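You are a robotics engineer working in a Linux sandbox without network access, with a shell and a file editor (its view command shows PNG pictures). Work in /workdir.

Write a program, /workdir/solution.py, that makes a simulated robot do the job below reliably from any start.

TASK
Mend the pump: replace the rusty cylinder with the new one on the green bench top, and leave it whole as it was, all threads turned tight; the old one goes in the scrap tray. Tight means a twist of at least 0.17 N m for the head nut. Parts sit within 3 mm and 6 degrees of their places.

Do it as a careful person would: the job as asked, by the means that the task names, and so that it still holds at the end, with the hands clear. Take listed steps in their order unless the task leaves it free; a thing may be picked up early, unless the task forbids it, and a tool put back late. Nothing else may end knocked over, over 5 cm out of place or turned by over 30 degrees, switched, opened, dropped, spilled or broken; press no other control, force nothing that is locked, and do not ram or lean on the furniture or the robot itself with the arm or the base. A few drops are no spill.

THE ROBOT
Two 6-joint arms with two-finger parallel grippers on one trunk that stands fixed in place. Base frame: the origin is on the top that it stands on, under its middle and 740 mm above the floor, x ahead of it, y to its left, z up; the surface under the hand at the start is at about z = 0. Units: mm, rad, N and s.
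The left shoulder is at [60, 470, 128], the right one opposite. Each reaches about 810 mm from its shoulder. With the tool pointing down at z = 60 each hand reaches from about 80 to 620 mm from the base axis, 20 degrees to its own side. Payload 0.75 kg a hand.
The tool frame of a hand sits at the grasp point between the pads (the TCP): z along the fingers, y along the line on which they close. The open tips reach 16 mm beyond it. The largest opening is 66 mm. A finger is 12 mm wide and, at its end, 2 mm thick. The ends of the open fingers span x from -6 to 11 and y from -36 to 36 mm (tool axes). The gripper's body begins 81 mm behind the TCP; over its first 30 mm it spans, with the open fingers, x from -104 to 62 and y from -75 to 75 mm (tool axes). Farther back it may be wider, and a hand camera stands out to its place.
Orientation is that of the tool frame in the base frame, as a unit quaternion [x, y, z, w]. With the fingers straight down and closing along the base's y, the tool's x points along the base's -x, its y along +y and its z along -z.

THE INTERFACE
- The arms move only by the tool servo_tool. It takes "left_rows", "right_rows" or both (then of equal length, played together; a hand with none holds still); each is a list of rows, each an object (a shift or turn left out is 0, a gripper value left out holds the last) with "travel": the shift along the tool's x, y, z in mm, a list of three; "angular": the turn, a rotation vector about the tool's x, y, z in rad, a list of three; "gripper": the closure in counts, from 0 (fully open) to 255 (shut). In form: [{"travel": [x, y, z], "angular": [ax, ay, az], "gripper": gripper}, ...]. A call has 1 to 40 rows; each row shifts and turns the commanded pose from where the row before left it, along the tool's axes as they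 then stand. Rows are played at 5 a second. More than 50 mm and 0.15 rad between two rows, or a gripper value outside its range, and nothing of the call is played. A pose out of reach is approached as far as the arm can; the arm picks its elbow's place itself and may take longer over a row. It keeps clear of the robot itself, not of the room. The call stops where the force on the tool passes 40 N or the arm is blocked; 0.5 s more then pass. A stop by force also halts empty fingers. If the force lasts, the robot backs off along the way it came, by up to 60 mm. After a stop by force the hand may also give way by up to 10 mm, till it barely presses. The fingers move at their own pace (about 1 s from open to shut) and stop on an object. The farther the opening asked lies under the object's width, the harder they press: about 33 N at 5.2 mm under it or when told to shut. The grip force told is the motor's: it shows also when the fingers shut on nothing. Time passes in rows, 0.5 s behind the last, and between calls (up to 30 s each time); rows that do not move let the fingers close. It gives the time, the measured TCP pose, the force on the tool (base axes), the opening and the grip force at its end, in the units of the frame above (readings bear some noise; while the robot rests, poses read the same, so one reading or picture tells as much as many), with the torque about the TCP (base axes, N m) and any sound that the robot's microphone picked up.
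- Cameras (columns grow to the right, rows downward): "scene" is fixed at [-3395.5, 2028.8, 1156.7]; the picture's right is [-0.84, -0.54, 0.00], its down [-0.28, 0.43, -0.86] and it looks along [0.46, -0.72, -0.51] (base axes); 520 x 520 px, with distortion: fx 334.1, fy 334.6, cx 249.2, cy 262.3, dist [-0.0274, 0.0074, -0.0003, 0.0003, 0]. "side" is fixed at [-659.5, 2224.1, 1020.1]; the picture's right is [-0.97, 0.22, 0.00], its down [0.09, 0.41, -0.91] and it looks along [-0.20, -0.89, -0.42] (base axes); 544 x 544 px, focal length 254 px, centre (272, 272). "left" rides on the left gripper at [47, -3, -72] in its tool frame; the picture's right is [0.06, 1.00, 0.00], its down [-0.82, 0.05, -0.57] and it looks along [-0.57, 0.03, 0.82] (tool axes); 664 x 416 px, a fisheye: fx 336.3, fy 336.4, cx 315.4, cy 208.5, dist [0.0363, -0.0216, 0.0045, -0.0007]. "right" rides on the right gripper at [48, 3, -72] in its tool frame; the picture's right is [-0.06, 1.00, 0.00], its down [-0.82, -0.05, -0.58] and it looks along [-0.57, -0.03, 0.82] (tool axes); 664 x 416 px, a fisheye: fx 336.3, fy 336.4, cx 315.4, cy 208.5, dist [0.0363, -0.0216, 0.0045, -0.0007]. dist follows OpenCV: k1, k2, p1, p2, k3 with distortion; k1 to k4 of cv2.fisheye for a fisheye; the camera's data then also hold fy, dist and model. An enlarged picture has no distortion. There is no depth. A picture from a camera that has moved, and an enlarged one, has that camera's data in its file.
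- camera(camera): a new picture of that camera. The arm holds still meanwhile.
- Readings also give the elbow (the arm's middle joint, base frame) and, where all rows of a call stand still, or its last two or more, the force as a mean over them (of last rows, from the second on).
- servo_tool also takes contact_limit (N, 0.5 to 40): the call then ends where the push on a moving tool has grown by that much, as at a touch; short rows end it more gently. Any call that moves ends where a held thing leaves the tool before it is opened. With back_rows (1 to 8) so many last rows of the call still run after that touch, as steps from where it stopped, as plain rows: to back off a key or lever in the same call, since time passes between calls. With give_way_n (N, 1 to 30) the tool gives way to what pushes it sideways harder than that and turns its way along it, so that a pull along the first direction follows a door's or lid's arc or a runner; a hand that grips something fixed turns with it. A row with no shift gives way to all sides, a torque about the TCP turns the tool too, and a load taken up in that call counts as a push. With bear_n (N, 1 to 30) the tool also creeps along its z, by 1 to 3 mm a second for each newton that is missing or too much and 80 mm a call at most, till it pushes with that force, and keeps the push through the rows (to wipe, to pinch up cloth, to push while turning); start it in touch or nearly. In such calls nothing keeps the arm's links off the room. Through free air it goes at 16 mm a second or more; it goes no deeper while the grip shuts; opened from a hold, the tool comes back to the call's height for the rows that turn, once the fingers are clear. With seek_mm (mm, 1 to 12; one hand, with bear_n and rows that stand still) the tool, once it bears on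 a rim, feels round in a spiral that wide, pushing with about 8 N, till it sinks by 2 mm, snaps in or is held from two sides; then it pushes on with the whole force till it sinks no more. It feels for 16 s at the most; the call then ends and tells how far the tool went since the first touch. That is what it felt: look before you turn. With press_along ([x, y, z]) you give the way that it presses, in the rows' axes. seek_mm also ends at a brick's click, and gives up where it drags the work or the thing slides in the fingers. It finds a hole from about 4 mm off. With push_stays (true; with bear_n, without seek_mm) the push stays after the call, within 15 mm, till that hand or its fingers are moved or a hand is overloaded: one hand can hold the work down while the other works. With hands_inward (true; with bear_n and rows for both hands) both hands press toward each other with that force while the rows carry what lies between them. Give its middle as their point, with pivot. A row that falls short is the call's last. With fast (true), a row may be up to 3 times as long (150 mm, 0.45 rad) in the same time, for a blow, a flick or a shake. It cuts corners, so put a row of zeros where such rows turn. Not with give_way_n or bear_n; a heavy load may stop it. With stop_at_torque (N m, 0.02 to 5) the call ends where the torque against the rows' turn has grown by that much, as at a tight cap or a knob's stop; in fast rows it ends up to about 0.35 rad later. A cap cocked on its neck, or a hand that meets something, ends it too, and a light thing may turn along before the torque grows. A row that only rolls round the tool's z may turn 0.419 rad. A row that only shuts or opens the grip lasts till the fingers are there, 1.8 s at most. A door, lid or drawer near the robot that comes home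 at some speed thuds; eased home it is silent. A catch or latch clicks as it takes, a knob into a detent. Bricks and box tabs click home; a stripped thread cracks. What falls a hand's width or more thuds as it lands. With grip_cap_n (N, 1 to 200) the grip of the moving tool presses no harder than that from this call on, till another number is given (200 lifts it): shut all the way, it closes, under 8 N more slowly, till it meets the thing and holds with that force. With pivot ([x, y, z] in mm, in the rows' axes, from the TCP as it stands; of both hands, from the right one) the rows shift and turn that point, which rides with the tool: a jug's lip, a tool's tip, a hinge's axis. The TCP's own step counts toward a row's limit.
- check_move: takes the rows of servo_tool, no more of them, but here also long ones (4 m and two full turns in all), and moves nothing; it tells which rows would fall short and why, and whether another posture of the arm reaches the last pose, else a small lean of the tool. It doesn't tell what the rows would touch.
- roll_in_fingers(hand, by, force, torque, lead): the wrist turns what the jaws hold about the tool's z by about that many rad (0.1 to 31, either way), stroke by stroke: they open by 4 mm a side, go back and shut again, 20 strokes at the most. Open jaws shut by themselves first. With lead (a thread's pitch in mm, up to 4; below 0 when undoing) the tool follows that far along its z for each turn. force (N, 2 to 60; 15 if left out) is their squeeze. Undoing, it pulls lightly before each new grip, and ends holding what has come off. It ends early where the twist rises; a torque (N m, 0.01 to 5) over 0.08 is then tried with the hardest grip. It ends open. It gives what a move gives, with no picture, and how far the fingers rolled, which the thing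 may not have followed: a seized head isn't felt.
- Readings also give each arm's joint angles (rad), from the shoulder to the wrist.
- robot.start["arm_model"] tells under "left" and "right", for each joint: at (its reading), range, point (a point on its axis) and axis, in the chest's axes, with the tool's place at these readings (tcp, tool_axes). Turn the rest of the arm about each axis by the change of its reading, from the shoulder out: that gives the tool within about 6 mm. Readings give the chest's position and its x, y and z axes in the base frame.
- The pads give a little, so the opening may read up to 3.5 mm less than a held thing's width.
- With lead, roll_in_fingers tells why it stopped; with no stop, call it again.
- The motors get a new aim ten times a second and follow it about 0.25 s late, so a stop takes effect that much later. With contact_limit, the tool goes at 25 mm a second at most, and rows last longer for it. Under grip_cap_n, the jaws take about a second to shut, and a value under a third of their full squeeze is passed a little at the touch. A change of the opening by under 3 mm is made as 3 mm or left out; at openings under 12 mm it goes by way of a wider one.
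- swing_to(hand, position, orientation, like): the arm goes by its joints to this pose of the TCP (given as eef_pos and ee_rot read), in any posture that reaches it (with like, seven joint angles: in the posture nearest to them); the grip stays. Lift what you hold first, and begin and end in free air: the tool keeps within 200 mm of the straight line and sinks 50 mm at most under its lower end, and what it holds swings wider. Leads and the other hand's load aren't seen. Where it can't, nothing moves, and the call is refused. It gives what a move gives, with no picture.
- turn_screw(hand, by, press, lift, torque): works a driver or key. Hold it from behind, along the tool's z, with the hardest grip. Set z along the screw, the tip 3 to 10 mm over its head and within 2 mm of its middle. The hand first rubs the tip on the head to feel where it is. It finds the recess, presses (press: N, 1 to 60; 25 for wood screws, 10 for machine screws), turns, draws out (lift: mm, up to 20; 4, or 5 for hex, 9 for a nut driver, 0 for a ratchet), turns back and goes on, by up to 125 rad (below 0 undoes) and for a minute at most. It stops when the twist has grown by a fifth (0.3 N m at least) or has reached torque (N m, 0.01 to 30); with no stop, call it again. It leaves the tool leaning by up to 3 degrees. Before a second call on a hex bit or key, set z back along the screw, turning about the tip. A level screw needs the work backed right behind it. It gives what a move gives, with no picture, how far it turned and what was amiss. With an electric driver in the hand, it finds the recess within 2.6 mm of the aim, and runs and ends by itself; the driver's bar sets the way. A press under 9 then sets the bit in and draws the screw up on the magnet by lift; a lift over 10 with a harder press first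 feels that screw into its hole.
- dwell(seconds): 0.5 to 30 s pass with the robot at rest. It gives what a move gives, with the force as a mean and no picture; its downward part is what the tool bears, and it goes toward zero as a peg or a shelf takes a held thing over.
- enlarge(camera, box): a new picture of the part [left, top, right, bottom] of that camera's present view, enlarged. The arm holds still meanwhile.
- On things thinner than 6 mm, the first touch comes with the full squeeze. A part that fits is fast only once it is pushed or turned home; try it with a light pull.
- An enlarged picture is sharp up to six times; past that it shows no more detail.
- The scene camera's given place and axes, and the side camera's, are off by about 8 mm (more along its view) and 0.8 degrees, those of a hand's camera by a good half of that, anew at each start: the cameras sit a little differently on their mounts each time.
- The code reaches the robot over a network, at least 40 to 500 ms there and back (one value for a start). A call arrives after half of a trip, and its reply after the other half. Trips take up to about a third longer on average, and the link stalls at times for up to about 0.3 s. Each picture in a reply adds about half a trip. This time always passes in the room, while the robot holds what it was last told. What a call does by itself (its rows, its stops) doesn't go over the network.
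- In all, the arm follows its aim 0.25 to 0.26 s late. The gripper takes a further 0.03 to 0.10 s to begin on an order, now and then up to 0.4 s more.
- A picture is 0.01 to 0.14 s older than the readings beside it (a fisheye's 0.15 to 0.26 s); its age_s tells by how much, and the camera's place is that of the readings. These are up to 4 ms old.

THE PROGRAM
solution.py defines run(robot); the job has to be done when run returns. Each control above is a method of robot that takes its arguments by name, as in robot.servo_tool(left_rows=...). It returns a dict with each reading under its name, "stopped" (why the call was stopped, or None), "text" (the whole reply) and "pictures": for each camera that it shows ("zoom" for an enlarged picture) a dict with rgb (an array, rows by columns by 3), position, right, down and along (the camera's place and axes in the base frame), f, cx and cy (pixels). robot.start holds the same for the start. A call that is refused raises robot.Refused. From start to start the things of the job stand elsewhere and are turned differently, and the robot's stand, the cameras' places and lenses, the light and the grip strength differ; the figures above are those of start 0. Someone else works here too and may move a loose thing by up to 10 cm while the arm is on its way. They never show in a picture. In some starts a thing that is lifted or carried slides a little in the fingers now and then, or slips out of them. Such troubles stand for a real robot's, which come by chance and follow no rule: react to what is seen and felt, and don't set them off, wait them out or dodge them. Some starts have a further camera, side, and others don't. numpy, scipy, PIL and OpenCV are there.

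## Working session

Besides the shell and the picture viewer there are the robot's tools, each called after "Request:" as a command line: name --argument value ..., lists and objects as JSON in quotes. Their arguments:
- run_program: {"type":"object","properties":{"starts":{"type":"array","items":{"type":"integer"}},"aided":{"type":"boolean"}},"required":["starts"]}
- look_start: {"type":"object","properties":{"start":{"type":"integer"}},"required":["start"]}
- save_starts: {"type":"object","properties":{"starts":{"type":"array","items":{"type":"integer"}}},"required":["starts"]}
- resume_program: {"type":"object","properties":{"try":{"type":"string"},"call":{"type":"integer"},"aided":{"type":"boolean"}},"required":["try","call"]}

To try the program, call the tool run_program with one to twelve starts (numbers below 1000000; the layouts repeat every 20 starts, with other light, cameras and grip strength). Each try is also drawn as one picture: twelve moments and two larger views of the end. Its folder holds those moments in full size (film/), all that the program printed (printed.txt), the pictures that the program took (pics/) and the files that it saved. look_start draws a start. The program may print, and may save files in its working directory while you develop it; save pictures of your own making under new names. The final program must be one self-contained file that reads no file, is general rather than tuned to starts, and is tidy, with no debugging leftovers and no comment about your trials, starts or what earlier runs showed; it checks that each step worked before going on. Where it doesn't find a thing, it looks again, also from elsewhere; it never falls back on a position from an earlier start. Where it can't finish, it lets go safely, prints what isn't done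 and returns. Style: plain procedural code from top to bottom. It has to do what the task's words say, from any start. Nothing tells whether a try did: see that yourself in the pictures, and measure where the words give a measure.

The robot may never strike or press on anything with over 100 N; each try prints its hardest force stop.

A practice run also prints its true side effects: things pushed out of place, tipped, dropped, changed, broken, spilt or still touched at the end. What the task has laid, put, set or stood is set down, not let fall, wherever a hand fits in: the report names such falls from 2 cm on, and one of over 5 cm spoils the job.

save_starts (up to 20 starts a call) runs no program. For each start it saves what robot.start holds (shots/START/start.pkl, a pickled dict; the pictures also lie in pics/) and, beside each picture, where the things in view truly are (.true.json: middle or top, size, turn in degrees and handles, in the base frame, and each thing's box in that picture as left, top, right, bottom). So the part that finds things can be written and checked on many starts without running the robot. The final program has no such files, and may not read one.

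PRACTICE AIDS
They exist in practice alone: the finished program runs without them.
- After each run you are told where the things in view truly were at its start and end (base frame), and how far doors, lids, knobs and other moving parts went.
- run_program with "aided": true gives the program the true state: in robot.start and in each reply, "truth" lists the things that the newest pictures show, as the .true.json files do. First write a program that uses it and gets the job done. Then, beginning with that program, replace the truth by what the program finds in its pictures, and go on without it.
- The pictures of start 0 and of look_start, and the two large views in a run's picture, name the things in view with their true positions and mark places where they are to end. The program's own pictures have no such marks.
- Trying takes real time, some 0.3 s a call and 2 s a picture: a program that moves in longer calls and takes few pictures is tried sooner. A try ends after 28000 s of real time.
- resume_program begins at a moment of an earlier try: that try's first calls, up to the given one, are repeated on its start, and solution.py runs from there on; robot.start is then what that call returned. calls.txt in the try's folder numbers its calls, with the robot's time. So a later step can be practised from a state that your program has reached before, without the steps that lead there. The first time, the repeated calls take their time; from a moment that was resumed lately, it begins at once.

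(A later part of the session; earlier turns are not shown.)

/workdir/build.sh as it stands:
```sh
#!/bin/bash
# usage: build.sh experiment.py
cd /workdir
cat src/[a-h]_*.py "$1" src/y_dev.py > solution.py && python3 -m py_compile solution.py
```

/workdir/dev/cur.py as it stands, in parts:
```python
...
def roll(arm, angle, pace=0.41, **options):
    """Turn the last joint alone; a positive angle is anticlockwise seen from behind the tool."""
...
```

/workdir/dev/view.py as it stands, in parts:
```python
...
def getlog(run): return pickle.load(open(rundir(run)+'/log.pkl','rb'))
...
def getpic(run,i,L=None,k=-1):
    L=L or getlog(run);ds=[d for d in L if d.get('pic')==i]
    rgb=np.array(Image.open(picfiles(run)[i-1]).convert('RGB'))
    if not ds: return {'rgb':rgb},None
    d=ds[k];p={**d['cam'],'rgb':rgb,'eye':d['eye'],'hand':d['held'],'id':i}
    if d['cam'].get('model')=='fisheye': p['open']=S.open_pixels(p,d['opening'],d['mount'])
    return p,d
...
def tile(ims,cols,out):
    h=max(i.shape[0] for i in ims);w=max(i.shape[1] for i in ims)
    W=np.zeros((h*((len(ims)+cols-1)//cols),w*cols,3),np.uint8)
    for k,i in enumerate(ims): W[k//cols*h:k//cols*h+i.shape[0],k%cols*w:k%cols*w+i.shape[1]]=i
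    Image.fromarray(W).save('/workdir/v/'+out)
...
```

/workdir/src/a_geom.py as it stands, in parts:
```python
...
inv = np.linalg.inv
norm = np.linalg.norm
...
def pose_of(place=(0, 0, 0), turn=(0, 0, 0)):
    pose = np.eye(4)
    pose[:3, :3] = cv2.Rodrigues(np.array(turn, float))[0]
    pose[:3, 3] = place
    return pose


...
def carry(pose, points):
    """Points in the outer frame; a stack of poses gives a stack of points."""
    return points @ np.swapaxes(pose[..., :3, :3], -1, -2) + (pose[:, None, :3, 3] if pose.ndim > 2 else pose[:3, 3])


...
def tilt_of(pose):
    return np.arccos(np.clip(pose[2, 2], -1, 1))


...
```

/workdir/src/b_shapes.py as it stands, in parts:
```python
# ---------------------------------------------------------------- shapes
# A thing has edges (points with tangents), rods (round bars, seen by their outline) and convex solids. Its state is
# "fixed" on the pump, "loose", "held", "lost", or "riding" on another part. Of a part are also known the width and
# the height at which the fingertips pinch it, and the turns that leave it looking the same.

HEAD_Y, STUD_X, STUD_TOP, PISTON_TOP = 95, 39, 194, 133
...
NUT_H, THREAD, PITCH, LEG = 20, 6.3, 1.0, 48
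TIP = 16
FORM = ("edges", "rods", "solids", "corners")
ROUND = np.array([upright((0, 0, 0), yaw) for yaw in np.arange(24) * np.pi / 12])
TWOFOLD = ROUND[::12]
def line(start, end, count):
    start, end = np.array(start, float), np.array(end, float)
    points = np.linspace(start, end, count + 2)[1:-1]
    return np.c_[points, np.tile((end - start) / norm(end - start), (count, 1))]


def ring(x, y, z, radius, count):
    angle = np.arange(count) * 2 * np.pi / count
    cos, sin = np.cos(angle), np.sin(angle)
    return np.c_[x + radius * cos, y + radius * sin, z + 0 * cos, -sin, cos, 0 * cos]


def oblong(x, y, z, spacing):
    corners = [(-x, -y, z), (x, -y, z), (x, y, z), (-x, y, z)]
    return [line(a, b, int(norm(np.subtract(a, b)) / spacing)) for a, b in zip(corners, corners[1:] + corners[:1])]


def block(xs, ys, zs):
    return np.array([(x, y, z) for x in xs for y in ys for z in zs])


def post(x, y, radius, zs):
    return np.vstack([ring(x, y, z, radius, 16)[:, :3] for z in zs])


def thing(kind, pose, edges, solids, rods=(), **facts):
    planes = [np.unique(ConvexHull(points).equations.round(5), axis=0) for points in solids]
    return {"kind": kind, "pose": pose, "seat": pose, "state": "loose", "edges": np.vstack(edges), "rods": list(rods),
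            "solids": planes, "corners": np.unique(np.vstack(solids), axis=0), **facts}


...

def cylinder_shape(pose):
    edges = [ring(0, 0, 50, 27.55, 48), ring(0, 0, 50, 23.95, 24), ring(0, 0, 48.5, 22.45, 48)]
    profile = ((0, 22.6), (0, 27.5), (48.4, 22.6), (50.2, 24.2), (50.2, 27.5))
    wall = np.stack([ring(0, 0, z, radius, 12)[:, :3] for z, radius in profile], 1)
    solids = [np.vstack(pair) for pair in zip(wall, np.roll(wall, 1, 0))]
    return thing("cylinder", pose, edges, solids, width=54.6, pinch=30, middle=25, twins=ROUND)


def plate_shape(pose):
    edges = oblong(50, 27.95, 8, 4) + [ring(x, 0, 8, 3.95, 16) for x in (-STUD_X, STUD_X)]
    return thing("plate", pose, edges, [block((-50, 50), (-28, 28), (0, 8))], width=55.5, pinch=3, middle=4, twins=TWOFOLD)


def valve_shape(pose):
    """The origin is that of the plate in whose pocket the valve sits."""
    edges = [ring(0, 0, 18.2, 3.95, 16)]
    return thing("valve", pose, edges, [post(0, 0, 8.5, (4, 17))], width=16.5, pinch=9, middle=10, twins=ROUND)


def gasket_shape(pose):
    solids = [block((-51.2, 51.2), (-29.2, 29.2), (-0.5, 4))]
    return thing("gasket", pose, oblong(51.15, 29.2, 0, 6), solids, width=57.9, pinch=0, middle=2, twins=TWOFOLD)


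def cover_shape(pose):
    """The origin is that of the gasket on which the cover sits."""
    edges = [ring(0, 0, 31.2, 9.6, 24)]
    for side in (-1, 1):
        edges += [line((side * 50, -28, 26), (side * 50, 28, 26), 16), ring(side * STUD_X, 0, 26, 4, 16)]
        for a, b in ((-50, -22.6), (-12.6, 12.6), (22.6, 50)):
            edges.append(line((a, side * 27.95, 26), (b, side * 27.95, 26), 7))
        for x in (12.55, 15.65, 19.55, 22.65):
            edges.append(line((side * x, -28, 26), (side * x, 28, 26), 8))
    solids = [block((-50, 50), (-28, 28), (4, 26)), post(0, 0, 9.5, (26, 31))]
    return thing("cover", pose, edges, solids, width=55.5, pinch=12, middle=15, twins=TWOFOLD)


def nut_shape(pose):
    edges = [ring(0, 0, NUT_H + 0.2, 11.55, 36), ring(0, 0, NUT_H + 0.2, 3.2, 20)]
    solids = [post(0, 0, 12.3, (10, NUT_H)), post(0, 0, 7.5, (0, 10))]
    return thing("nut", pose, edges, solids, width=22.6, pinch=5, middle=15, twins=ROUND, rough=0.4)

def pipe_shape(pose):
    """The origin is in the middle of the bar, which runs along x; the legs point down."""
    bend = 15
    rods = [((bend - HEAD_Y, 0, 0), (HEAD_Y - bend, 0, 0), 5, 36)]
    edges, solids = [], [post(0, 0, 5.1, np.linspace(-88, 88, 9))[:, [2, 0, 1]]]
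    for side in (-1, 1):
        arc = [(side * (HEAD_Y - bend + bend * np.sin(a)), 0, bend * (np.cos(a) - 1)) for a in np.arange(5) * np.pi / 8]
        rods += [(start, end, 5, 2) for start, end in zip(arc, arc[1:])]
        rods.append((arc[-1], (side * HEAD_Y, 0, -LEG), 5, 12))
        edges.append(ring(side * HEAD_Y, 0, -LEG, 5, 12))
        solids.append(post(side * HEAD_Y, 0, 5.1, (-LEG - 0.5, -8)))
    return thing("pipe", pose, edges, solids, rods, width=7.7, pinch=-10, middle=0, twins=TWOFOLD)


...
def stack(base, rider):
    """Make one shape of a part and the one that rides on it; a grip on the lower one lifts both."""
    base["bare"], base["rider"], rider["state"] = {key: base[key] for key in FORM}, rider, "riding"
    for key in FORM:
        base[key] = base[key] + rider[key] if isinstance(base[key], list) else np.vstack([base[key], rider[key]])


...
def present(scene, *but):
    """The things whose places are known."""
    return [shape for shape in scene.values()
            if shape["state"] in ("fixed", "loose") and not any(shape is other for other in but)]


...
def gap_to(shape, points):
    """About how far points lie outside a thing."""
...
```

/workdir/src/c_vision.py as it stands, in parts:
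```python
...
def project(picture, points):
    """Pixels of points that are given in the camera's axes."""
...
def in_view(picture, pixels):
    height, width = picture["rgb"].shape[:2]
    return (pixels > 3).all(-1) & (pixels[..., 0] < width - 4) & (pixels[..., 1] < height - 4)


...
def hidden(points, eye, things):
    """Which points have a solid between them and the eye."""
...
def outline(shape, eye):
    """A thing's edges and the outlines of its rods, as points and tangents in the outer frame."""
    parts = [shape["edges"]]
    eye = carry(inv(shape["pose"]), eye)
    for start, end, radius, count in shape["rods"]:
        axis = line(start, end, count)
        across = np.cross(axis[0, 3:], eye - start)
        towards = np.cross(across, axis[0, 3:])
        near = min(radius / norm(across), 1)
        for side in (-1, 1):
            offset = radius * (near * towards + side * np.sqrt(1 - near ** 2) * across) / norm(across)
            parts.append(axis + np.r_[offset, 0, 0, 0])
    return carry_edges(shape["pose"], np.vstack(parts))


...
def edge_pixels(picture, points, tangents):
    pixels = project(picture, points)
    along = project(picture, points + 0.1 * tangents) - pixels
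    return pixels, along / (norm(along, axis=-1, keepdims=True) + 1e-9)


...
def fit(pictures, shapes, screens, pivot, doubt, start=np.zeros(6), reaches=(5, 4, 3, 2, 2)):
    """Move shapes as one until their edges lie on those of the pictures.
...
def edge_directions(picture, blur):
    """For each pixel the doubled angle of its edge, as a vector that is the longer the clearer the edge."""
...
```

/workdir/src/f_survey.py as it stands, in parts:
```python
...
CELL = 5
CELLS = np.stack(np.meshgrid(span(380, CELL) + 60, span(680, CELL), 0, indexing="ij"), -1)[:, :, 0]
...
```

```bash
cd /workdir; ls runs dev v | head -220; cat dev/view.py; cat last.sh; cat dev/dry.py
```

```text
dev:
G.pkl
c1.py
c2.py
common.py
crop.py
cur.py
drift.py
drops.py
drops2.py
dry.py
e1.py
e10.py
e11.py
e2.py
e3.py
e4.py
e5.py
e6.py
e7.py
e8.py
e9.py
edge0.py
empty.py
f1.py
f2.py
f3.py
full.py
g1.py
g2.py
g3.py
g4.py
g5.pkl
g5.py
g6.py
k1.py
k2.py
m1.py
m2.py
maps.py
meas.py
nutfit.py
odd.py
p1.py
r1.py
rect.py
sb.py
t1.py
util.py
view.py
vis0.py

runs:
002_start0
003_start0
004_start0
004_start20
005_start1
006_start1
007_start1
008_start1
009_start1
010_start1
011_start1
012_start1
013_start1
014_start1
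015_start1
016_start1
017_start22
017_start23
017_start24
017_start25
018_start26
018_start27
018_start28
018_start29
018_start30
018_start31
018_start32
018_start33
019_start40
019_start54
019_start55
019_start56
019_start57
019_start58
020_start55
021_start40
021_start54
021_start56
021_start57
021_start58
021_start59
022_start60
022_start61
022_start74
022_start75
022_start76
022_start77
023_start62
023_start63
023_start64
023_start65
023_start66
023_start67

v:
a.png
b.png
c.png
m.png
ma.png
mb.png
"""usage: view.py run out cols scale spec...   spec = picid[:x0,y0,x1,y1][:raw]  (pictures shown rotated by 180)"""
import sys,glob,os,pickle; sys.path.insert(0,'/workdir')
import numpy as np,cv2
from PIL import Image
import solution as S
np.set_printoptions(suppress=True,precision=2,linewidth=200)
def rundir(run):
    return run if os.path.isdir(run) else sorted(glob.glob(f'/workdir/runs/{run}*'))[0]
def getlog(run): return pickle.load(open(rundir(run)+'/log.pkl','rb'))
def picfiles(run):
    fs=sorted(glob.glob(rundir(run)+'/pics/*.png'),key=lambda f:int(os.path.basename(f).split('_')[0]))
    n=[d for d in getlog(run) if d['kind']=='end']
    return fs[-n[0]['pics']:] if n else [f for f in fs if not os.path.basename(f).startswith('000')]
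def getpic(run,i,L=None,k=-1):
    L=L or getlog(run);ds=[d for d in L if d.get('pic')==i]
    rgb=np.array(Image.open(picfiles(run)[i-1]).convert('RGB'))
    if not ds: return {'rgb':rgb},None
    d=ds[k];p={**d['cam'],'rgb':rgb,'eye':d['eye'],'hand':d['held'],'id':i}
    if d['cam'].get('model')=='fisheye': p['open']=S.open_pixels(p,d['opening'],d['mount'])
    return p,d
def draw(p,d,scale=2,box=None,raw=False,pts=(),label=''):
    im=p['rgb'];H,W=im.shape[:2];x0,y0,x1,y1=box or (0,0,W,H)
    im=cv2.resize(im[y0:y1,x0:x1],None,fx=scale,fy=scale,interpolation=cv2.INTER_CUBIC)
    sets=list(pts)
    if d and not raw:
        scr=[*d['scene'].values(),*d['held']]
        for shapes,col in((list(d['scene'].values()),(0,255,0)),(d['held'],(0,200,255)),(d['extra'],(255,0,255))):
            if shapes: sets.append((S.visible_edges(p,shapes,scr if col!=(255,0,255) else scr+d['extra'])[:,:3],col))
        sets.append((S.visible_edges(p,d['held'][:1],[])[:,:3],(0,200,255)))
    for P,col in sets:
        if len(P)==0: continue
        for u,v in S.project(p,S.carry(S.inv(p['eye']),np.atleast_2d(P))):
            if abs(u)<3000 and abs(v)<3000: cv2.circle(im,(int(((u-x0+.5)*scale-.5)*16),int(((v-y0+.5)*scale-.5)*16)),14,col,-1,cv2.LINE_AA,4)
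    im=np.ascontiguousarray(im[::-1,::-1])
    cv2.putText(im,label,(4,14),0,.45,(255,255,0))
    return im
def tile(ims,cols,out):
    h=max(i.shape[0] for i in ims);w=max(i.shape[1] for i in ims)
    W=np.zeros((h*((len(ims)+cols-1)//cols),w*cols,3),np.uint8)
    for k,i in enumerate(ims): W[k//cols*h:k//cols*h+i.shape[0],k%cols*w:k%cols*w+i.shape[1]]=i
    Image.fromarray(W).save('/workdir/v/'+out)
if __name__=='__main__':
    run,out,cols,scale=sys.argv[1:5];L=getlog(run);ims=[];box0=None;raw0=False
    for spec in sys.argv[5:]:
        if spec.startswith('box='): box0=tuple(map(int,spec[4:].split(',')));continue
        if spec=='raw': raw0=True;continue
        a=spec.split(':');box=box0;raw=raw0 or 'raw' in a
        for q in a[1:]:
            if ',' in q: box=tuple(map(int,q.split(',')))
        ids=range(int(a[0].split('-')[0]),int(a[0].split('-')[-1])+1)
        for i in ids:
            p,d=getpic(run,i,L);ims.append(draw(p,d,float(scale),box,raw,label=f"p{i} {d['kind']+' '+d['text'][:12] if d else ''}"))
    tile(ims,int(cols),out)
#!/bin/bash
# usage: last.sh [grep -v pattern]
d=$(ls -d /workdir/runs/* | tail -1); echo $d; grep -v "${1:-locate}" $d/dev.txt | cut -c1-230 | sed "s/('head nut', //g"
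"""kinematic dry run with a fake robot"""
import sys,pickle,time; sys.path.insert(0,'/workdir')
import numpy as np
import solution as S
class Fake:
    def check_move(self,**k):
        assert len(list(k.values())[0])<=40
        return {"text":"every row is in reach"}
ROWS=[0]
def send(arm,rows,**o):
    ROWS[0]+=len(rows)
    arm['joints']=arm['aim'].copy()
    for r in rows:
        if 'gripper' in r: arm['opening']=66*(1-r['gripper']/255)
S.send=send
_grab=S.grab
def grab(arm,shape,width):
    sf=S.set_fingers; S.set_fingers=lambda a,o: a.__setitem__('opening',width)
    _grab(arm,shape,width); S.set_fingers=sf
S.grab=grab
S.look=lambda arm,wide=False:None
S.spot=lambda *a:True
def check_grip(arm,p=None): arm['load']['pose']=S.tool_pose(arm)@arm['grip']
S.check_grip=check_grip
S.truth=lambda *a:None
S.slack=lambda a:''
S.learn_friction=lambda *a:None
def press_to(arm,pose,beyond,pace=2.5):
    S.move(arm,S.with_load(arm,pose),pace=pace);return 0
S.press_to=press_to
def tighten(arm,nut,goal):
    S.draw_back(arm,45);nut['pose']=S.on_stud(arm,nut,0)
S.tighten=tighten
def load_old(run):
    scene0,known,arms,side=S.restore(f'/workdir/runs/{run}/ck_survey.pkl',Fake())
    scene=S.whole_pump();bench={'known':known}
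    scene['tray']=S.tray_shape(scene0['tray']['pose']);scene['new']=S.cylinder_shape(scene['cylinder',1]['seat']);scene['new']['pose']=scene0['new']['pose']
    S.map_bench(bench,scene,[])
    for a,o in zip(arms,arms[::-1]): a.update(scene=scene,bench=bench,other=o)
    return arms
if __name__=='__main__':
    for run in sys.argv[1:]:
        near,far=load_old(run);S.DEV['out'].clear();out=[]
        for step in (S.park_pipe,S.strip_head,S.scrap_cylinder,S.fit_cylinder,S.build_head,S.fit_nuts,S.fit_pipe):
            t=time.time();ROWS[0]=0
            try: step(near,far)
            except S.Trouble as e: out.append(f'{step.__name__} FAIL {e}');break
            out.append(f'{time.time()-t:.1f}s/{ROWS[0]}')
            if step is S.strip_head: out.append(str([near['scene'][k]['pose'][:2,3].round().astype(int).tolist() for k in (('nut',1,-1),('nut',1,1),('gasket',1),('plate',1))]))
        print(run,*out,[l[15:] for l in S.DEV['out'] if 'option' in l][:3])
```

```bash
cd /workdir; cat > dev/dropset.py <<'E'
import sys,glob,os,pickle; sys.path.insert(0,'/workdir'); sys.path.insert(0,'/workdir/dev')
from view import *
def cases():
    out=[]
    for run in sorted(glob.glob('/workdir/runs/02*')):
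        if not os.path.exists(run+'/log.pkl'): continue
        L=getlog(run)
        for d in L:
            if d['kind']=='drop': out.append((os.path.basename(run),d,L))
    return out
if __name__=='__main__':
    for i,(run,d,L) in enumerate(cases()):
        print(i,run,d['shape']['kind'],d['shape']['pose'][:3,3].round().astype(int),len(d['far']),{k:len(v) for k,v in d.items() if k.startswith('near')},'; '.join(f"{x['name']} {x['centre'].astype(int)} {x['yaw']:.0f}/{x['tilt']}" for x in d['truth']))
E
python3 dev/dropset.py; python3 - <<'E'
import sys; sys.path.insert(0,'/workdir/dev')
from dropset import *
print(cases()[0][1]['truth'])
E
```

```text
0 020_start55 pipe [ -2 -86 284] 5 {'near0': 0} copper pipe [145  16   5] 134/90
1 020_start55 nut [-111  267  151] 5 {'near0': 2} head nut [-109  266   10] 110/0
2 020_start55 nut [160  99 175] 5 {'near0': 3} head nut [150 100  10] -176/0
3 020_start55 gasket [  0  96 205] 5 {'near0': 3} head gasket [  1  96 160] -90/0; head cover [  1  95 176] -90/0
4 021_start40 pipe [  0 -59 284] 5 {'near0': 0} copper pipe [-101   29   12] -71/109
5 021_start40 nut [-36 261 224] 5 {'near0': 0} head nut [-193  152   10] -178/0
6 021_start40 nut [ 25 280 224] 5 {'near0': 3} head nut [ -8 201  10] 137/180
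7 021_start40 gasket [  1  94 207] 5 {'near0': 3} head gasket [  0  95 160] -90/0; head cover [  0  96 176] -90/0
8 021_start54 pipe [ -1 -50 265] 2 {'near0': 3} copper pipe [ -1 -24 211] -90/0
9 021_start54 nut [ 29 200 224] 5 {'near0': 0} head nut [-205  202   10] 53/180
10 021_start54 nut [ 82 281 106] 5 {'near0': 0} head nut [-36 259  10] 64/180
11 021_start56 pipe [ -2 -90 242] 5 {'near0': 0} copper pipe [ 91 -14  56] -164/93
12 021_start56 nut [ 53  94 267] 5 {'near0': 3} head nut [ 12  95 198] 139/24
13 021_start57 pipe [  0   0 255] 5 {'near0': 3} copper pipe [  0  -1 203] -90/0
14 021_start57 nut [114 158 222] 5 {'near0': 3} head nut [111 138  11] 106/65
15 021_start57 nut [174  97  38] 5 {'near0': 3} head nut [175  99  10] 101/0
16 021_start58 pipe [  2   1 254] 5 {'near0': 3} copper pipe [ -1  -1 203] -90/0
17 021_start58 nut [-82 279 179] 5 {'near0': 3} head nut [  5 205  10] 168/180
18 021_start58 nut [ 36  96 209] 5 {'near0': 3} head nut [ 39  95 200] 125/0
19 021_start59 pipe [ -1 -64 283] 1 {'near0': 3} copper pipe [153  21   5] 134/90
20 021_start59 nut [  2  95 223] 5 {'near0': 0} head nut [-440  -99 -730] -32/180
21 021_start59 nut [157  99  35] 5 {'near0': 3} head nut [158 101  10] -174/0
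22 021_start59 gasket [159  84  85] 5 {'near0': 3, 'near1': 3} head gasket [164  97   2] -116/0; head cover [156  77  24] -117/25
23 021_start59 plate [118  86 212] 5 {'near0': 3, 'near1': 0} valve plate [247 192   4] -97/0; outlet valve [ 78 -85   9] -87/90
24 021_start59 cylinder [115 259 104] 5 {'near0': 3} rusty cylinder [120 263  29] -75/0
25 021_start59 cylinder [ -79 -293  245] 5 {'near0': 2} cylinder [ -87 -330   25] 36/0
26 022_start61 tray [ 82 285   0] 5 {} 
27 022_start74 tray [155 172   0] 5 {} 
28 022_start75 cylinder [  0  94 160] 5 {'near0': 3} rusty cylinder [  0  96 125] -89/0
29 022_start77 nut [204  69  -2] 5 {'near0': 3} head nut [145  36  10] 58/0
30 023_start62 plate [110  98 250] 5 {'near0': 3, 'near1': 3} valve plate [129 109  16] -15/26; outlet valve [311 275   9] 7/90
31 023_start62 gasket [ 70 302 200] 5 {'near0': 3, 'near1': 3} head gasket [ 71 274   2] 150/0; head cover [-45 400  28] 114/90
32 023_start62 cylinder [163 310 143] 5 {'near0': 3} rusty cylinder [219 252  28] -117/90
33 023_start64 cylinder [  34 -222  206] 3 {'near0': 0} cylinder [  71 -299   28] -154/90
34 023_start64 plate [117 184 229] 5 {'near0': 3, 'near1': 0} valve plate [ 79 175   9] -168/11; outlet valve [219 -58   9] -55/90
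35 023_start64 gasket [164 290 152] 5 {'near0': 3} head gasket [161 289   2] 167/0; head cover [162 294  18] 167/0
36 023_start64 cylinder [ 51 213 226] 5 {'near0': 3} rusty cylinder [ 61 225  32] 176/16
37 023_start66 cylinder [  41 -303  217] 2 {'near0': 3} cylinder [  25 -277   25] -50/0
38 023_start66 plate [ 48 227 225] 5 {'near0': 3} valve plate [ 32 235   4] -122/0; outlet valve [ 33 235  11] -131/0
39 023_start66 gasket [118 183 153] 5 {'near0': 3, 'near1': 3} head gasket [117 181  21] -159/12; head cover [ -7 295  15] 2/173
40 023_start66 cylinder [154 336 198] 5 {'near0': 3} rusty cylinder [ 23 426  25] -89/180
41 023_start67 plate [142 174 237] 5 {'near0': 3, 'near1': 3} valve plate [139 162   4] -150/0; outlet valve [85 38  7] 59/180
42 023_start67 gasket [147 322 239] 5 {'near0': 3, 'near1': 3} head gasket [146 323  19] -136/27; head cover [178 334  23] -147/21
43 023_start67 cylinder [126 198 184] 5 {'near0': 3} rusty cylinder [135 223  30] -65/10
[{'name': 'copper pipe', 'centre': array([145.,  16.,   5.]), 'size': [201.0, 10.0, 55.0], 'yaw': 134.0, 'tilt': 90, 'foot_top_z': [0.0, 10.0]}]
```

```bash
cd /workdir; cat > dev/dropview.py <<'E'
from dropset import *
C=cases();ims=[]
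for a in sys.argv[2:]:
    i,k=(list(map(int,a.split('.')))+[0])[:2];run,d,L=C[i];x=d['truth'][k]
    ids=(d.get(f'near{k}') or d.get('near0'))[:1]+d['far'][:2]
    for n in ids[:3]:
        p,e=getpic(run,n,L);u,v=S.project(p,S.carry(S.inv(p['eye']),x['centre'].astype(float))).astype(int)
        h=int(max(x['size'])*0.9*340/S.norm(p['eye'][:3,3]-x['centre']))+8
        im=cv2.copyMakeBorder(p['rgb'],300,300,300,300,0);u=np.clip(u,-100,760);v=np.clip(v,-100,500)
        im=cv2.resize(im[v+300-h:v+300+h,u+300-h:u+300+h],(150,150),interpolation=cv2.INTER_CUBIC)[::-1,::-1].copy()
        cv2.putText(im,a,(2,12),0,.45,(255,255,0));ims.append(im)
tile(ims,9,sys.argv[1])
E
cd dev; python3 dropview.py a.png 12 14 17 22.0 22.1 23.0 30.0 30.1 31.1 32 36 37 39.0 39.1 41.1 42.1 8 29
```

```text
(no output)
```

View /workdir/v/a.png

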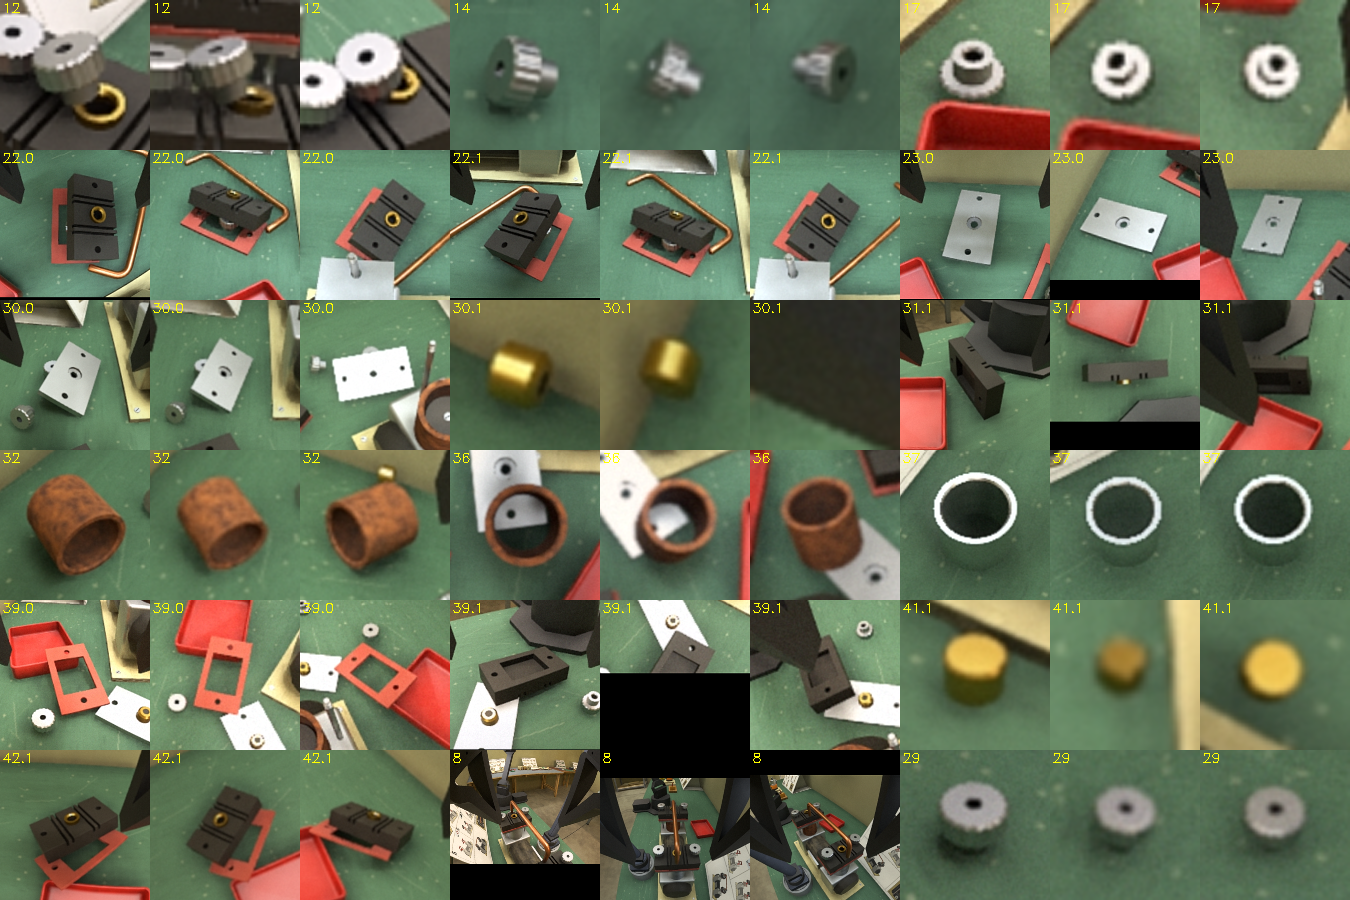

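```bash
cd /workdir; cp -r src src_v2; python3 - <<'E'
import re
p='src/b_shapes.py';s=open(p).read()
s=s.replace('''# A thing has edges (points with tangents), rods (round bars, seen by their outline) and convex solids. Its state is
# "fixed" on the pump, "loose", "held", "lost", or "riding" on another part. Of a part are also known the width and
# the height at which the fingertips pinch it, and the turns that leave it looking the same.''',
'''# A thing has edges (points with tangents), rods (round bars, seen by their outline) and convex solids; its sides and
# barrels are further edges and rods, which count only when it may have fallen over. Its state is "fixed" on the pump,
# "loose", "held", "lost", or "riding" on another part. Of a part are also known the width and the height at which the
# fingertips pinch it, and the turns that leave it looking the same.''')
s=s.replace('FORM = ("edges", "rods", "solids", "corners")','FORM = ("edges", "rods", "sides", "barrels", "solids", "corners")')
s=s.replace('''def thing(kind, pose, edges, solids, rods=(), **facts):
    planes = [np.unique(ConvexHull(points).equations.round(5), axis=0) for points in solids]
    return {"kind": kind, "pose": pose, "seat": pose, "state": "loose", "edges": np.vstack(edges), "rods": list(rods),
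            "solids": planes, "corners": np.unique(np.vstack(solids), axis=0), **facts}
''','''def uprights(x, y, low, high, count):
    return [line((a, b, low), (a, b, high), count) for a in (-x, x) for b in (-y, y)]


def holes(z):
    return [ring(x, 0, z, 3.95, 16) for x in (-STUD_X, STUD_X)]


def barrel(low, high, radius, count):
    return (0, 0, low), (0, 0, high), radius, count


def thing(kind, pose, edges, solids, rods=(), sides=(), barrels=(), **facts):
    planes = [np.unique(ConvexHull(points).equations.round(5), axis=0) for points in solids]
    return {"kind": kind, "pose": pose, "seat": pose, "state": "loose", "edges": np.vstack(edges), "rods": list(rods),
            "sides": list(sides), "barrels": list(barrels), "solids": planes, "tumbled": False,
            "corners": np.unique(np.vstack(solids), axis=0), **facts}
''')
a=s.index('def cylinder_shape');b=s.index('def pipe_shape')
s=s[:a]+'''def cylinder_shape(pose):
    edges = [ring(0, 0, 50, 27.55, 48), ring(0, 0, 50, 23.95, 24), ring(0, 0, 48.5, 22.45, 48)]
    sides = [edge * (1, 1, -1, 1, 1, 1) + (0, 0, 50, 0, 0, 0) for edge in edges]
    profile = ((-0.2, 24.2), (-0.2, 27.5), (1.6, 22.6), (48.4, 22.6), (50.2, 24.2), (50.2, 27.5))
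    wall = np.stack([ring(0, 0, z, radius, 12)[:, :3] for z, radius in profile], 1)
    solids = [np.vstack(pair) for pair in zip(wall, np.roll(wall, 1, 0))]
    return thing("cylinder", pose, edges, solids, sides=sides, barrels=[barrel(0, 50, 27.55, 12)],
                 width=54.6, pinch=30, middle=25, twins=ROUND)


def plate_shape(pose):
    sides = [*oblong(50, 27.95, 0, 4), *holes(0), *uprights(50, 27.95, 0, 8, 2),
             ring(0, 0, 8, 9.6, 24), ring(0, 0, 0, 5, 12)]
    return thing("plate", pose, oblong(50, 27.95, 8, 4) + holes(8), [block((-50, 50), (-28, 28), (0, 8))], sides=sides,
                 width=55.5, pinch=3, middle=4, twins=TWOFOLD)


def valve_shape(pose):
    """The origin is that of the plate in whose pocket the valve sits."""
    edges = [ring(0, 0, 18.2, 3.95, 24)]
    sides = [ring(0, 0, 18, 7, 16), ring(0, 0, 16, 9, 24), ring(0, 0, 4.4, 8.6, 24)]
    solids = [np.vstack([post(0, 0, 8.8, (4, 16)), post(0, 0, 7, [18])])]
    return thing("valve", pose, edges, solids, sides=sides, barrels=[barrel(5, 16, 9, 5)],
                 width=17.5, pinch=9.5, middle=11, twins=ROUND)


def gasket_shape(pose):
    sides = [*oblong(51.15, 29.2, 4, 6), *oblong(27, 21, 4, 6), *oblong(27, 21, 0, 6), *holes(4), *holes(0)]
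    solids = [block(xs, ys, (-0.5, 4)) for side in (-1, 1) for xs, ys in (
        ((-51.2, 51.2), (side * 21, side * 29.2)), ((side * 27, side * 51.2), (-29.2, 29.2)))]
    return thing("gasket", pose, oblong(51.15, 29.2, 0, 6), solids, sides=sides,
                 width=57.9, pinch=0, middle=2, twins=TWOFOLD)


def cover_shape(pose):
    """The origin is that of the gasket on which the cover sits."""
    edges = [ring(0, 0, 31.2, 9.6, 24)]
    for side in (-1, 1):
        edges += [line((side * 50, -28, 26), (side * 50, 28, 26), 16), ring(side * STUD_X, 0, 26, 4, 16)]
        for a, b in ((-50, -22.6), (-12.6, 12.6), (22.6, 50)):
            edges.append(line((a, side * 27.95, 26), (b, side * 27.95, 26), 7))
        for x in (12.55, 15.65, 19.55, 22.65):
            edges.append(line((side * x, -28, 26), (side * x, 28, 26), 8))
    sides = [*oblong(50, 27.95, 4, 4), *oblong(24, 19.5, 4, 5), *holes(4), *uprights(50, 27.95, 4, 26, 5)]
    solids = [block((-50, 50), (-28, 28), (4, 26)), post(0, 0, 9.5, (26, 31))]
    return thing("cover", pose, edges, solids, sides=sides, width=55.5, pinch=12, middle=15, twins=TWOFOLD)


def nut_shape(pose):
    edges = [ring(0, 0, NUT_H + 0.2, 11.55, 36), ring(0, 0, NUT_H + 0.2, 3.2, 20)]
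    sides = [ring(0, 0, 9.8, 11.55, 36), ring(0, 0, 0, 7.5, 24), ring(0, 0, 0, 3.8, 14)]
    solids = [post(0, 0, 12.3, (10, NUT_H)), post(0, 0, 7.5, (0, 10))]
    return thing("nut", pose, edges, solids, sides=sides, barrels=[barrel(10, NUT_H, 12.2, 5), barrel(0, 10, 7.5, 5)],
                 width=22.6, pinch=5, middle=15, twins=ROUND, rough=0.4)


'''+s[b:]
open(p,'w').write(s)
p='src/c_vision.py';s=open(p).read()
s=s.replace('''    parts = [shape["edges"]]
    eye = carry(inv(shape["pose"]), eye)
    for start, end, radius, count in shape["rods"]:
''','''    parts, rods = [shape["edges"]], shape["rods"]
    if shape["tumbled"]:
        parts, rods = parts + shape["sides"], rods + shape["barrels"]
    eye = carry(inv(shape["pose"]), eye)
    for start, end, radius, count in rods:
''')
open(p,'w').write(s)
E
cat > src/f_tfind.py <<'E'
# ---------------------------------------------------------------- finding things

DICE = np.random.default_rng(0)
DIRECTIONS = Rotation.create_group("I").apply([[0.3, 0.1, 0.95]] * 60)


def outline_table(shape):
    """Points on a thing's outline as it shows from each direction, in an order that spreads the first few as well."""
    shape, table = {**shape, "pose": pose_of((0, 0, -shape["middle"])), "tumbled": True}, []
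    for eye in 300 * DIRECTIONS:
        edges = outline(shape, eye)
        edges = edges[~hidden(edges[:, :3], eye, [shape])]
        table.append(edges[(np.arange(60) * 0.618 % 1 * len(edges)).astype(int)])
    return np.array(table, np.float32)


def edge_maps(picture, reach):
    """For each of eight directions, how clearly such an edge lies within reach of a pixel, over what is usual there."""
    if ("maps", reach) not in picture:
        doubled, maps = edge_directions(picture, 0.3), []
        clear = norm(doubled, axis=2) + 1e-6
        for angle in np.arange(8) * np.pi / 4:
            match = clear * ((doubled @ (np.cos(angle), np.sin(angle))) / clear).clip(0) ** 3
            match = cv2.GaussianBlur(cv2.dilate(match, np.ones((reach, reach))), (0, 0), 0.4 * reach)
            maps.append((match - cv2.blur(match, (31, 31))) * picture["open"])
        picture["maps", reach] = np.array(maps, np.float32)
    return picture["maps", reach]


def evidence(pictures, table, poses, count, reach):
    """How well the pictures bear out each of many poses of a thing's middle."""
    total = []
    for part in np.array_split(poses, 1 + len(poses) * count // 100000):
        total.append(np.zeros(len(part)))
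        for picture in pictures:
            view = (inv(picture["eye"]) @ part).astype(np.float32)
            edges = table[(np.einsum("nji,nj->ni", view[:, :3, :3], -view[:, :3, 3]) @ DIRECTIONS.T).argmax(1), :count]
            pixels, along = edge_pixels(picture, carry(view, edges[..., :3]), edges[..., 3:] @ view[:, :3, :3].mT)
            seen = in_view(picture, pixels)
            column, row = np.moveaxis(np.rint(pixels * seen[..., None]).astype(int), -1, 0)
            direction = np.rint(np.arctan2(along[..., 1], along[..., 0]) * 8 / np.pi).astype(int) % 8
            total[-1] += (edge_maps(picture, reach)[direction, row, column] * seen).mean(1)
    return np.concatenate(total)


def jolted(poses, shift, turn):
    """Poses moved at random, each about its own origin."""
    new = poses.copy()
    new[:, :3, :3] = Rotation.from_rotvec(DICE.normal(0, 1, (len(poses), 3)) * turn).as_matrix() @ poses[:, :3, :3]
    new[:, :3, 3] += DICE.normal(0, 1, (len(poses), 3)) * shift
    return new


def resting_poses(scene, shape, point, spread, count):
    """Random poses of a thing's middle in which it lies on the bench, on the known things, or near its seat."""
    poses = np.array([pose_of(point, (roll, 0, 0)) for roll in (0, 0, np.pi / 2, np.pi)])[DICE.integers(4, size=count)]
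    poses = jolted(poses, 0, DICE.choice([0, 0.25], (count, 1)))
    poses = jolted(poses, DICE.choice([0.3, 1], (count, 1)) * spread, (0, 0, 9))
    corners = shape["corners"] - (0, 0, shape["middle"])
    poses[:, 2, 3] = -(poses[:, 2, :3] @ corners[ConvexHull(corners).vertices].T).min(1)
    ground = CELLS + (0, 0, 0)
    others = present(scene, shape)
    tops = np.zeros(CELLS.shape[:2])
    for z in range(4, 215, 4):
        for other in others:
            tops[gap_to(other, CELLS + (0, 0, z)) < 0.5] = z + 1
    cells = np.rint((poses[:, :2, 3] - CELLS[0, 0, :2]) / CELL).astype(int).clip(0, np.subtract(tops.shape, 1))
    poses[::2, 2, 3] += tops[cells[::2, 0], cells[::2, 1]]
    seat = shape["seat"] @ pose_of((0, 0, shape["middle"] + 10))
    return np.vstack([poses, jolted(np.tile(seat, (count // 100, 1, 1)), (3, 3, 15), 0.1)])


def distinct(poses, merits, count, apart):
    """The best poses, no two of them alike."""
    marks = np.c_[poses[:, :3, 3], apart * 1.5 * poses[:, :3, 2]]
    merits, chosen = merits.copy(), []
    while len(chosen) < count and merits.max() > -np.inf:
        chosen.append(merits.argmax())
        merits[norm(marks - marks[chosen[-1]], axis=1) < apart] = -np.inf
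    return poses[chosen]


def pick_out(pictures, scene, shape, poses):
    """Refine the likeliest of many poses of a thing's middle; gives the fits, the best first."""
    table, size = outline_table(shape), np.ptp(shape["corners"], axis=0).max()
    poses = poses[np.argsort(-evidence(pictures, table, poses, 12, 7))[:len(poses) // 15]]
    poses = distinct(poses, evidence(pictures, table, poses, 40, 7), 150, 8)
    for reach, keep in ((5, 40), (3, 8)):
        for shift in (0.7 * reach, 0.5 * reach, 0.5 * reach, 0.3 * reach, 0.3 * reach, 0.2 * reach):
            tries = np.vstack([poses, jolted(np.tile(poses, (30, 1, 1)), shift, 2.5 * shift / size)])
            merits = evidence(pictures, table, tries, 60, reach).reshape(-1, len(poses))
            poses = tries[merits.argmax(0) * len(poses) + np.arange(len(poses))]
        poses = distinct(poses, merits.max(0), keep, 8)
    fits = []
    for pose in poses:
        guess = {**shape, "pose": pose @ pose_of((0, 0, -shape["middle"])), "tumbled": True}
        found = fit(pictures, [guess], present(scene, shape), pose, [3, 3, 3, *[8 / size] * 3])
        pose = found["motion"] @ pose
        fits.append({**found, "pose": pose @ pose_of((0, 0, -shape["middle"])), "ev": evidence(pictures, table, pose[None], 60, 3)[0] / len(pictures)})
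    return fits


E
sed -i 's/^def main.*//' dev/empty.py; cat dev/empty.py; ./build.sh dev/empty.py; python3 -c "import numpy;print(numpy.__version__)"
cat > dev/findtest.py <<'E'
from dropset import *
import time
MK={'nut':S.nut_shape,'gasket':S.gasket_shape,'cover':S.cover_shape,'plate':S.plate_shape,'valve':S.valve_shape,'cylinder':S.cylinder_shape,'pipe':S.pipe_shape,'tray':S.tray_shape}
KIND={'head nut':'nut','head gasket':'gasket','head cover':'cover','valve plate':'plate','outlet valve':'valve','cylinder':'cylinder','rusty cylinder':'cylinder','copper pipe':'pipe'}
def up(v): return {'sides':[],'barrels':[],'tumbled':False,**v}
def pics(run,ids,L):
    out=[]
    for n in ids:
        p,e=getpic(run,n,L);p['hand']=[up(h) for h in p['hand']];out.append(p)
    return out,{k:up(v) for k,v in e['scene'].items()}
def items():
    out=[]
    for i,(run,d,L) in enumerate(cases()):
        for k,x in enumerate(d['truth']):
            if x['centre'][2]>-50: out.append((f'{i}.{k}',run,d,L,k,x))
    return out
def centre(shape,pose):
    c=shape['corners'];return S.carry(pose,(c.min(0)+c.max(0))/2)
if __name__=='__main__':
    for name,run,d,L,k,x in items():
        if sys.argv[1:] and name not in sys.argv[1:] and KIND[x['name']] not in sys.argv[1:]: continue
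        shape=MK[KIND[x['name']]](d['shape']['seat']);P,scene=pics(run,d['far'],L);t=time.time()
        poses=S.resting_poses(scene,shape,d['shape']['pose'][:3,3],150,200000);t1=time.time()
        fits=S.pick_out(P,scene,shape,poses)
        print(name,shape['kind'],x['centre'].astype(int),x['tilt'],f'{t1-t:.0f}+{time.time()-t1:.0f}s',' | '.join(f"{S.norm(centre(shape,f['pose'])-x['centre']):.0f}mm {np.degrees(S.tilt_of(f['pose'])):.0f} {f['share']:.2f} {f['count']} e{f['ev']:.2f}" for f in fits[:4]),flush=True)
E
cd dev; OMP_NUM_THREADS=1 python3 findtest.py 0.0 1.0 12.0 14.0 23.0 23.1 31.1 33.0
```

```text
2.3.5
0.0 pipe [145  16   5] 90 3+6s 211mm 160 0.48 320 e0.18 | 212mm 94 0.30 105 e0.18 | 2mm 90 0.63 236 e0.17 | 1mm 91 0.64 239 e0.17
1.0 nut [-109  266   10] 0 3+6s 1mm 5 0.80 279 e0.62 | 9mm 171 0.55 255 e0.47 | 120mm 98 0.53 188 e0.21 | 122mm 18 0.54 118 e0.18
12.0 nut [ 12  95 198] 24 2+5s 197mm 5 0.86 389 e0.37 | 193mm 5 0.81 387 e0.38 | 0mm 22 0.79 369 e0.34 | 200mm 38 0.77 95 e0.30
14.0 nut [111 138  11] 65 2+5s 2mm 154 0.55 254 e0.31 | 5mm 20 0.52 184 e0.31 | 1mm 64 0.75 361 e0.31 | 4mm 50 0.52 239 e0.32
23.0 plate [247 192   4] 0 2+5s 1mm 180 0.86 612 e0.56 | 1mm 0 0.87 673 e0.55 | 150mm 25 0.74 629 e0.32 | 150mm 155 0.72 565 e0.31
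23.1 valve [ 78 -85   9] 90 2+5s 326mm 29 0.48 211 e0.44 | 325mm 138 0.49 118 e0.41 | 325mm 140 0.51 129 e0.39 | 226mm 58 0.54 197 e0.27
31.1 cover [-45 400  28] 90 2+5s 174mm 179 0.43 414 e0.41 | 1mm 90 0.67 612 e0.32 | 174mm 2 0.29 352 e0.28 | 5mm 90 0.55 523 e0.28
33.0 cylinder [  71 -299   28] 90 2+3s 2mm 88 0.64 276 e0.32 | 2mm 92 0.66 282 e0.32 | 73mm 112 0.40 147 e0.26 | 150mm 112 0.48 193 e0.26
```

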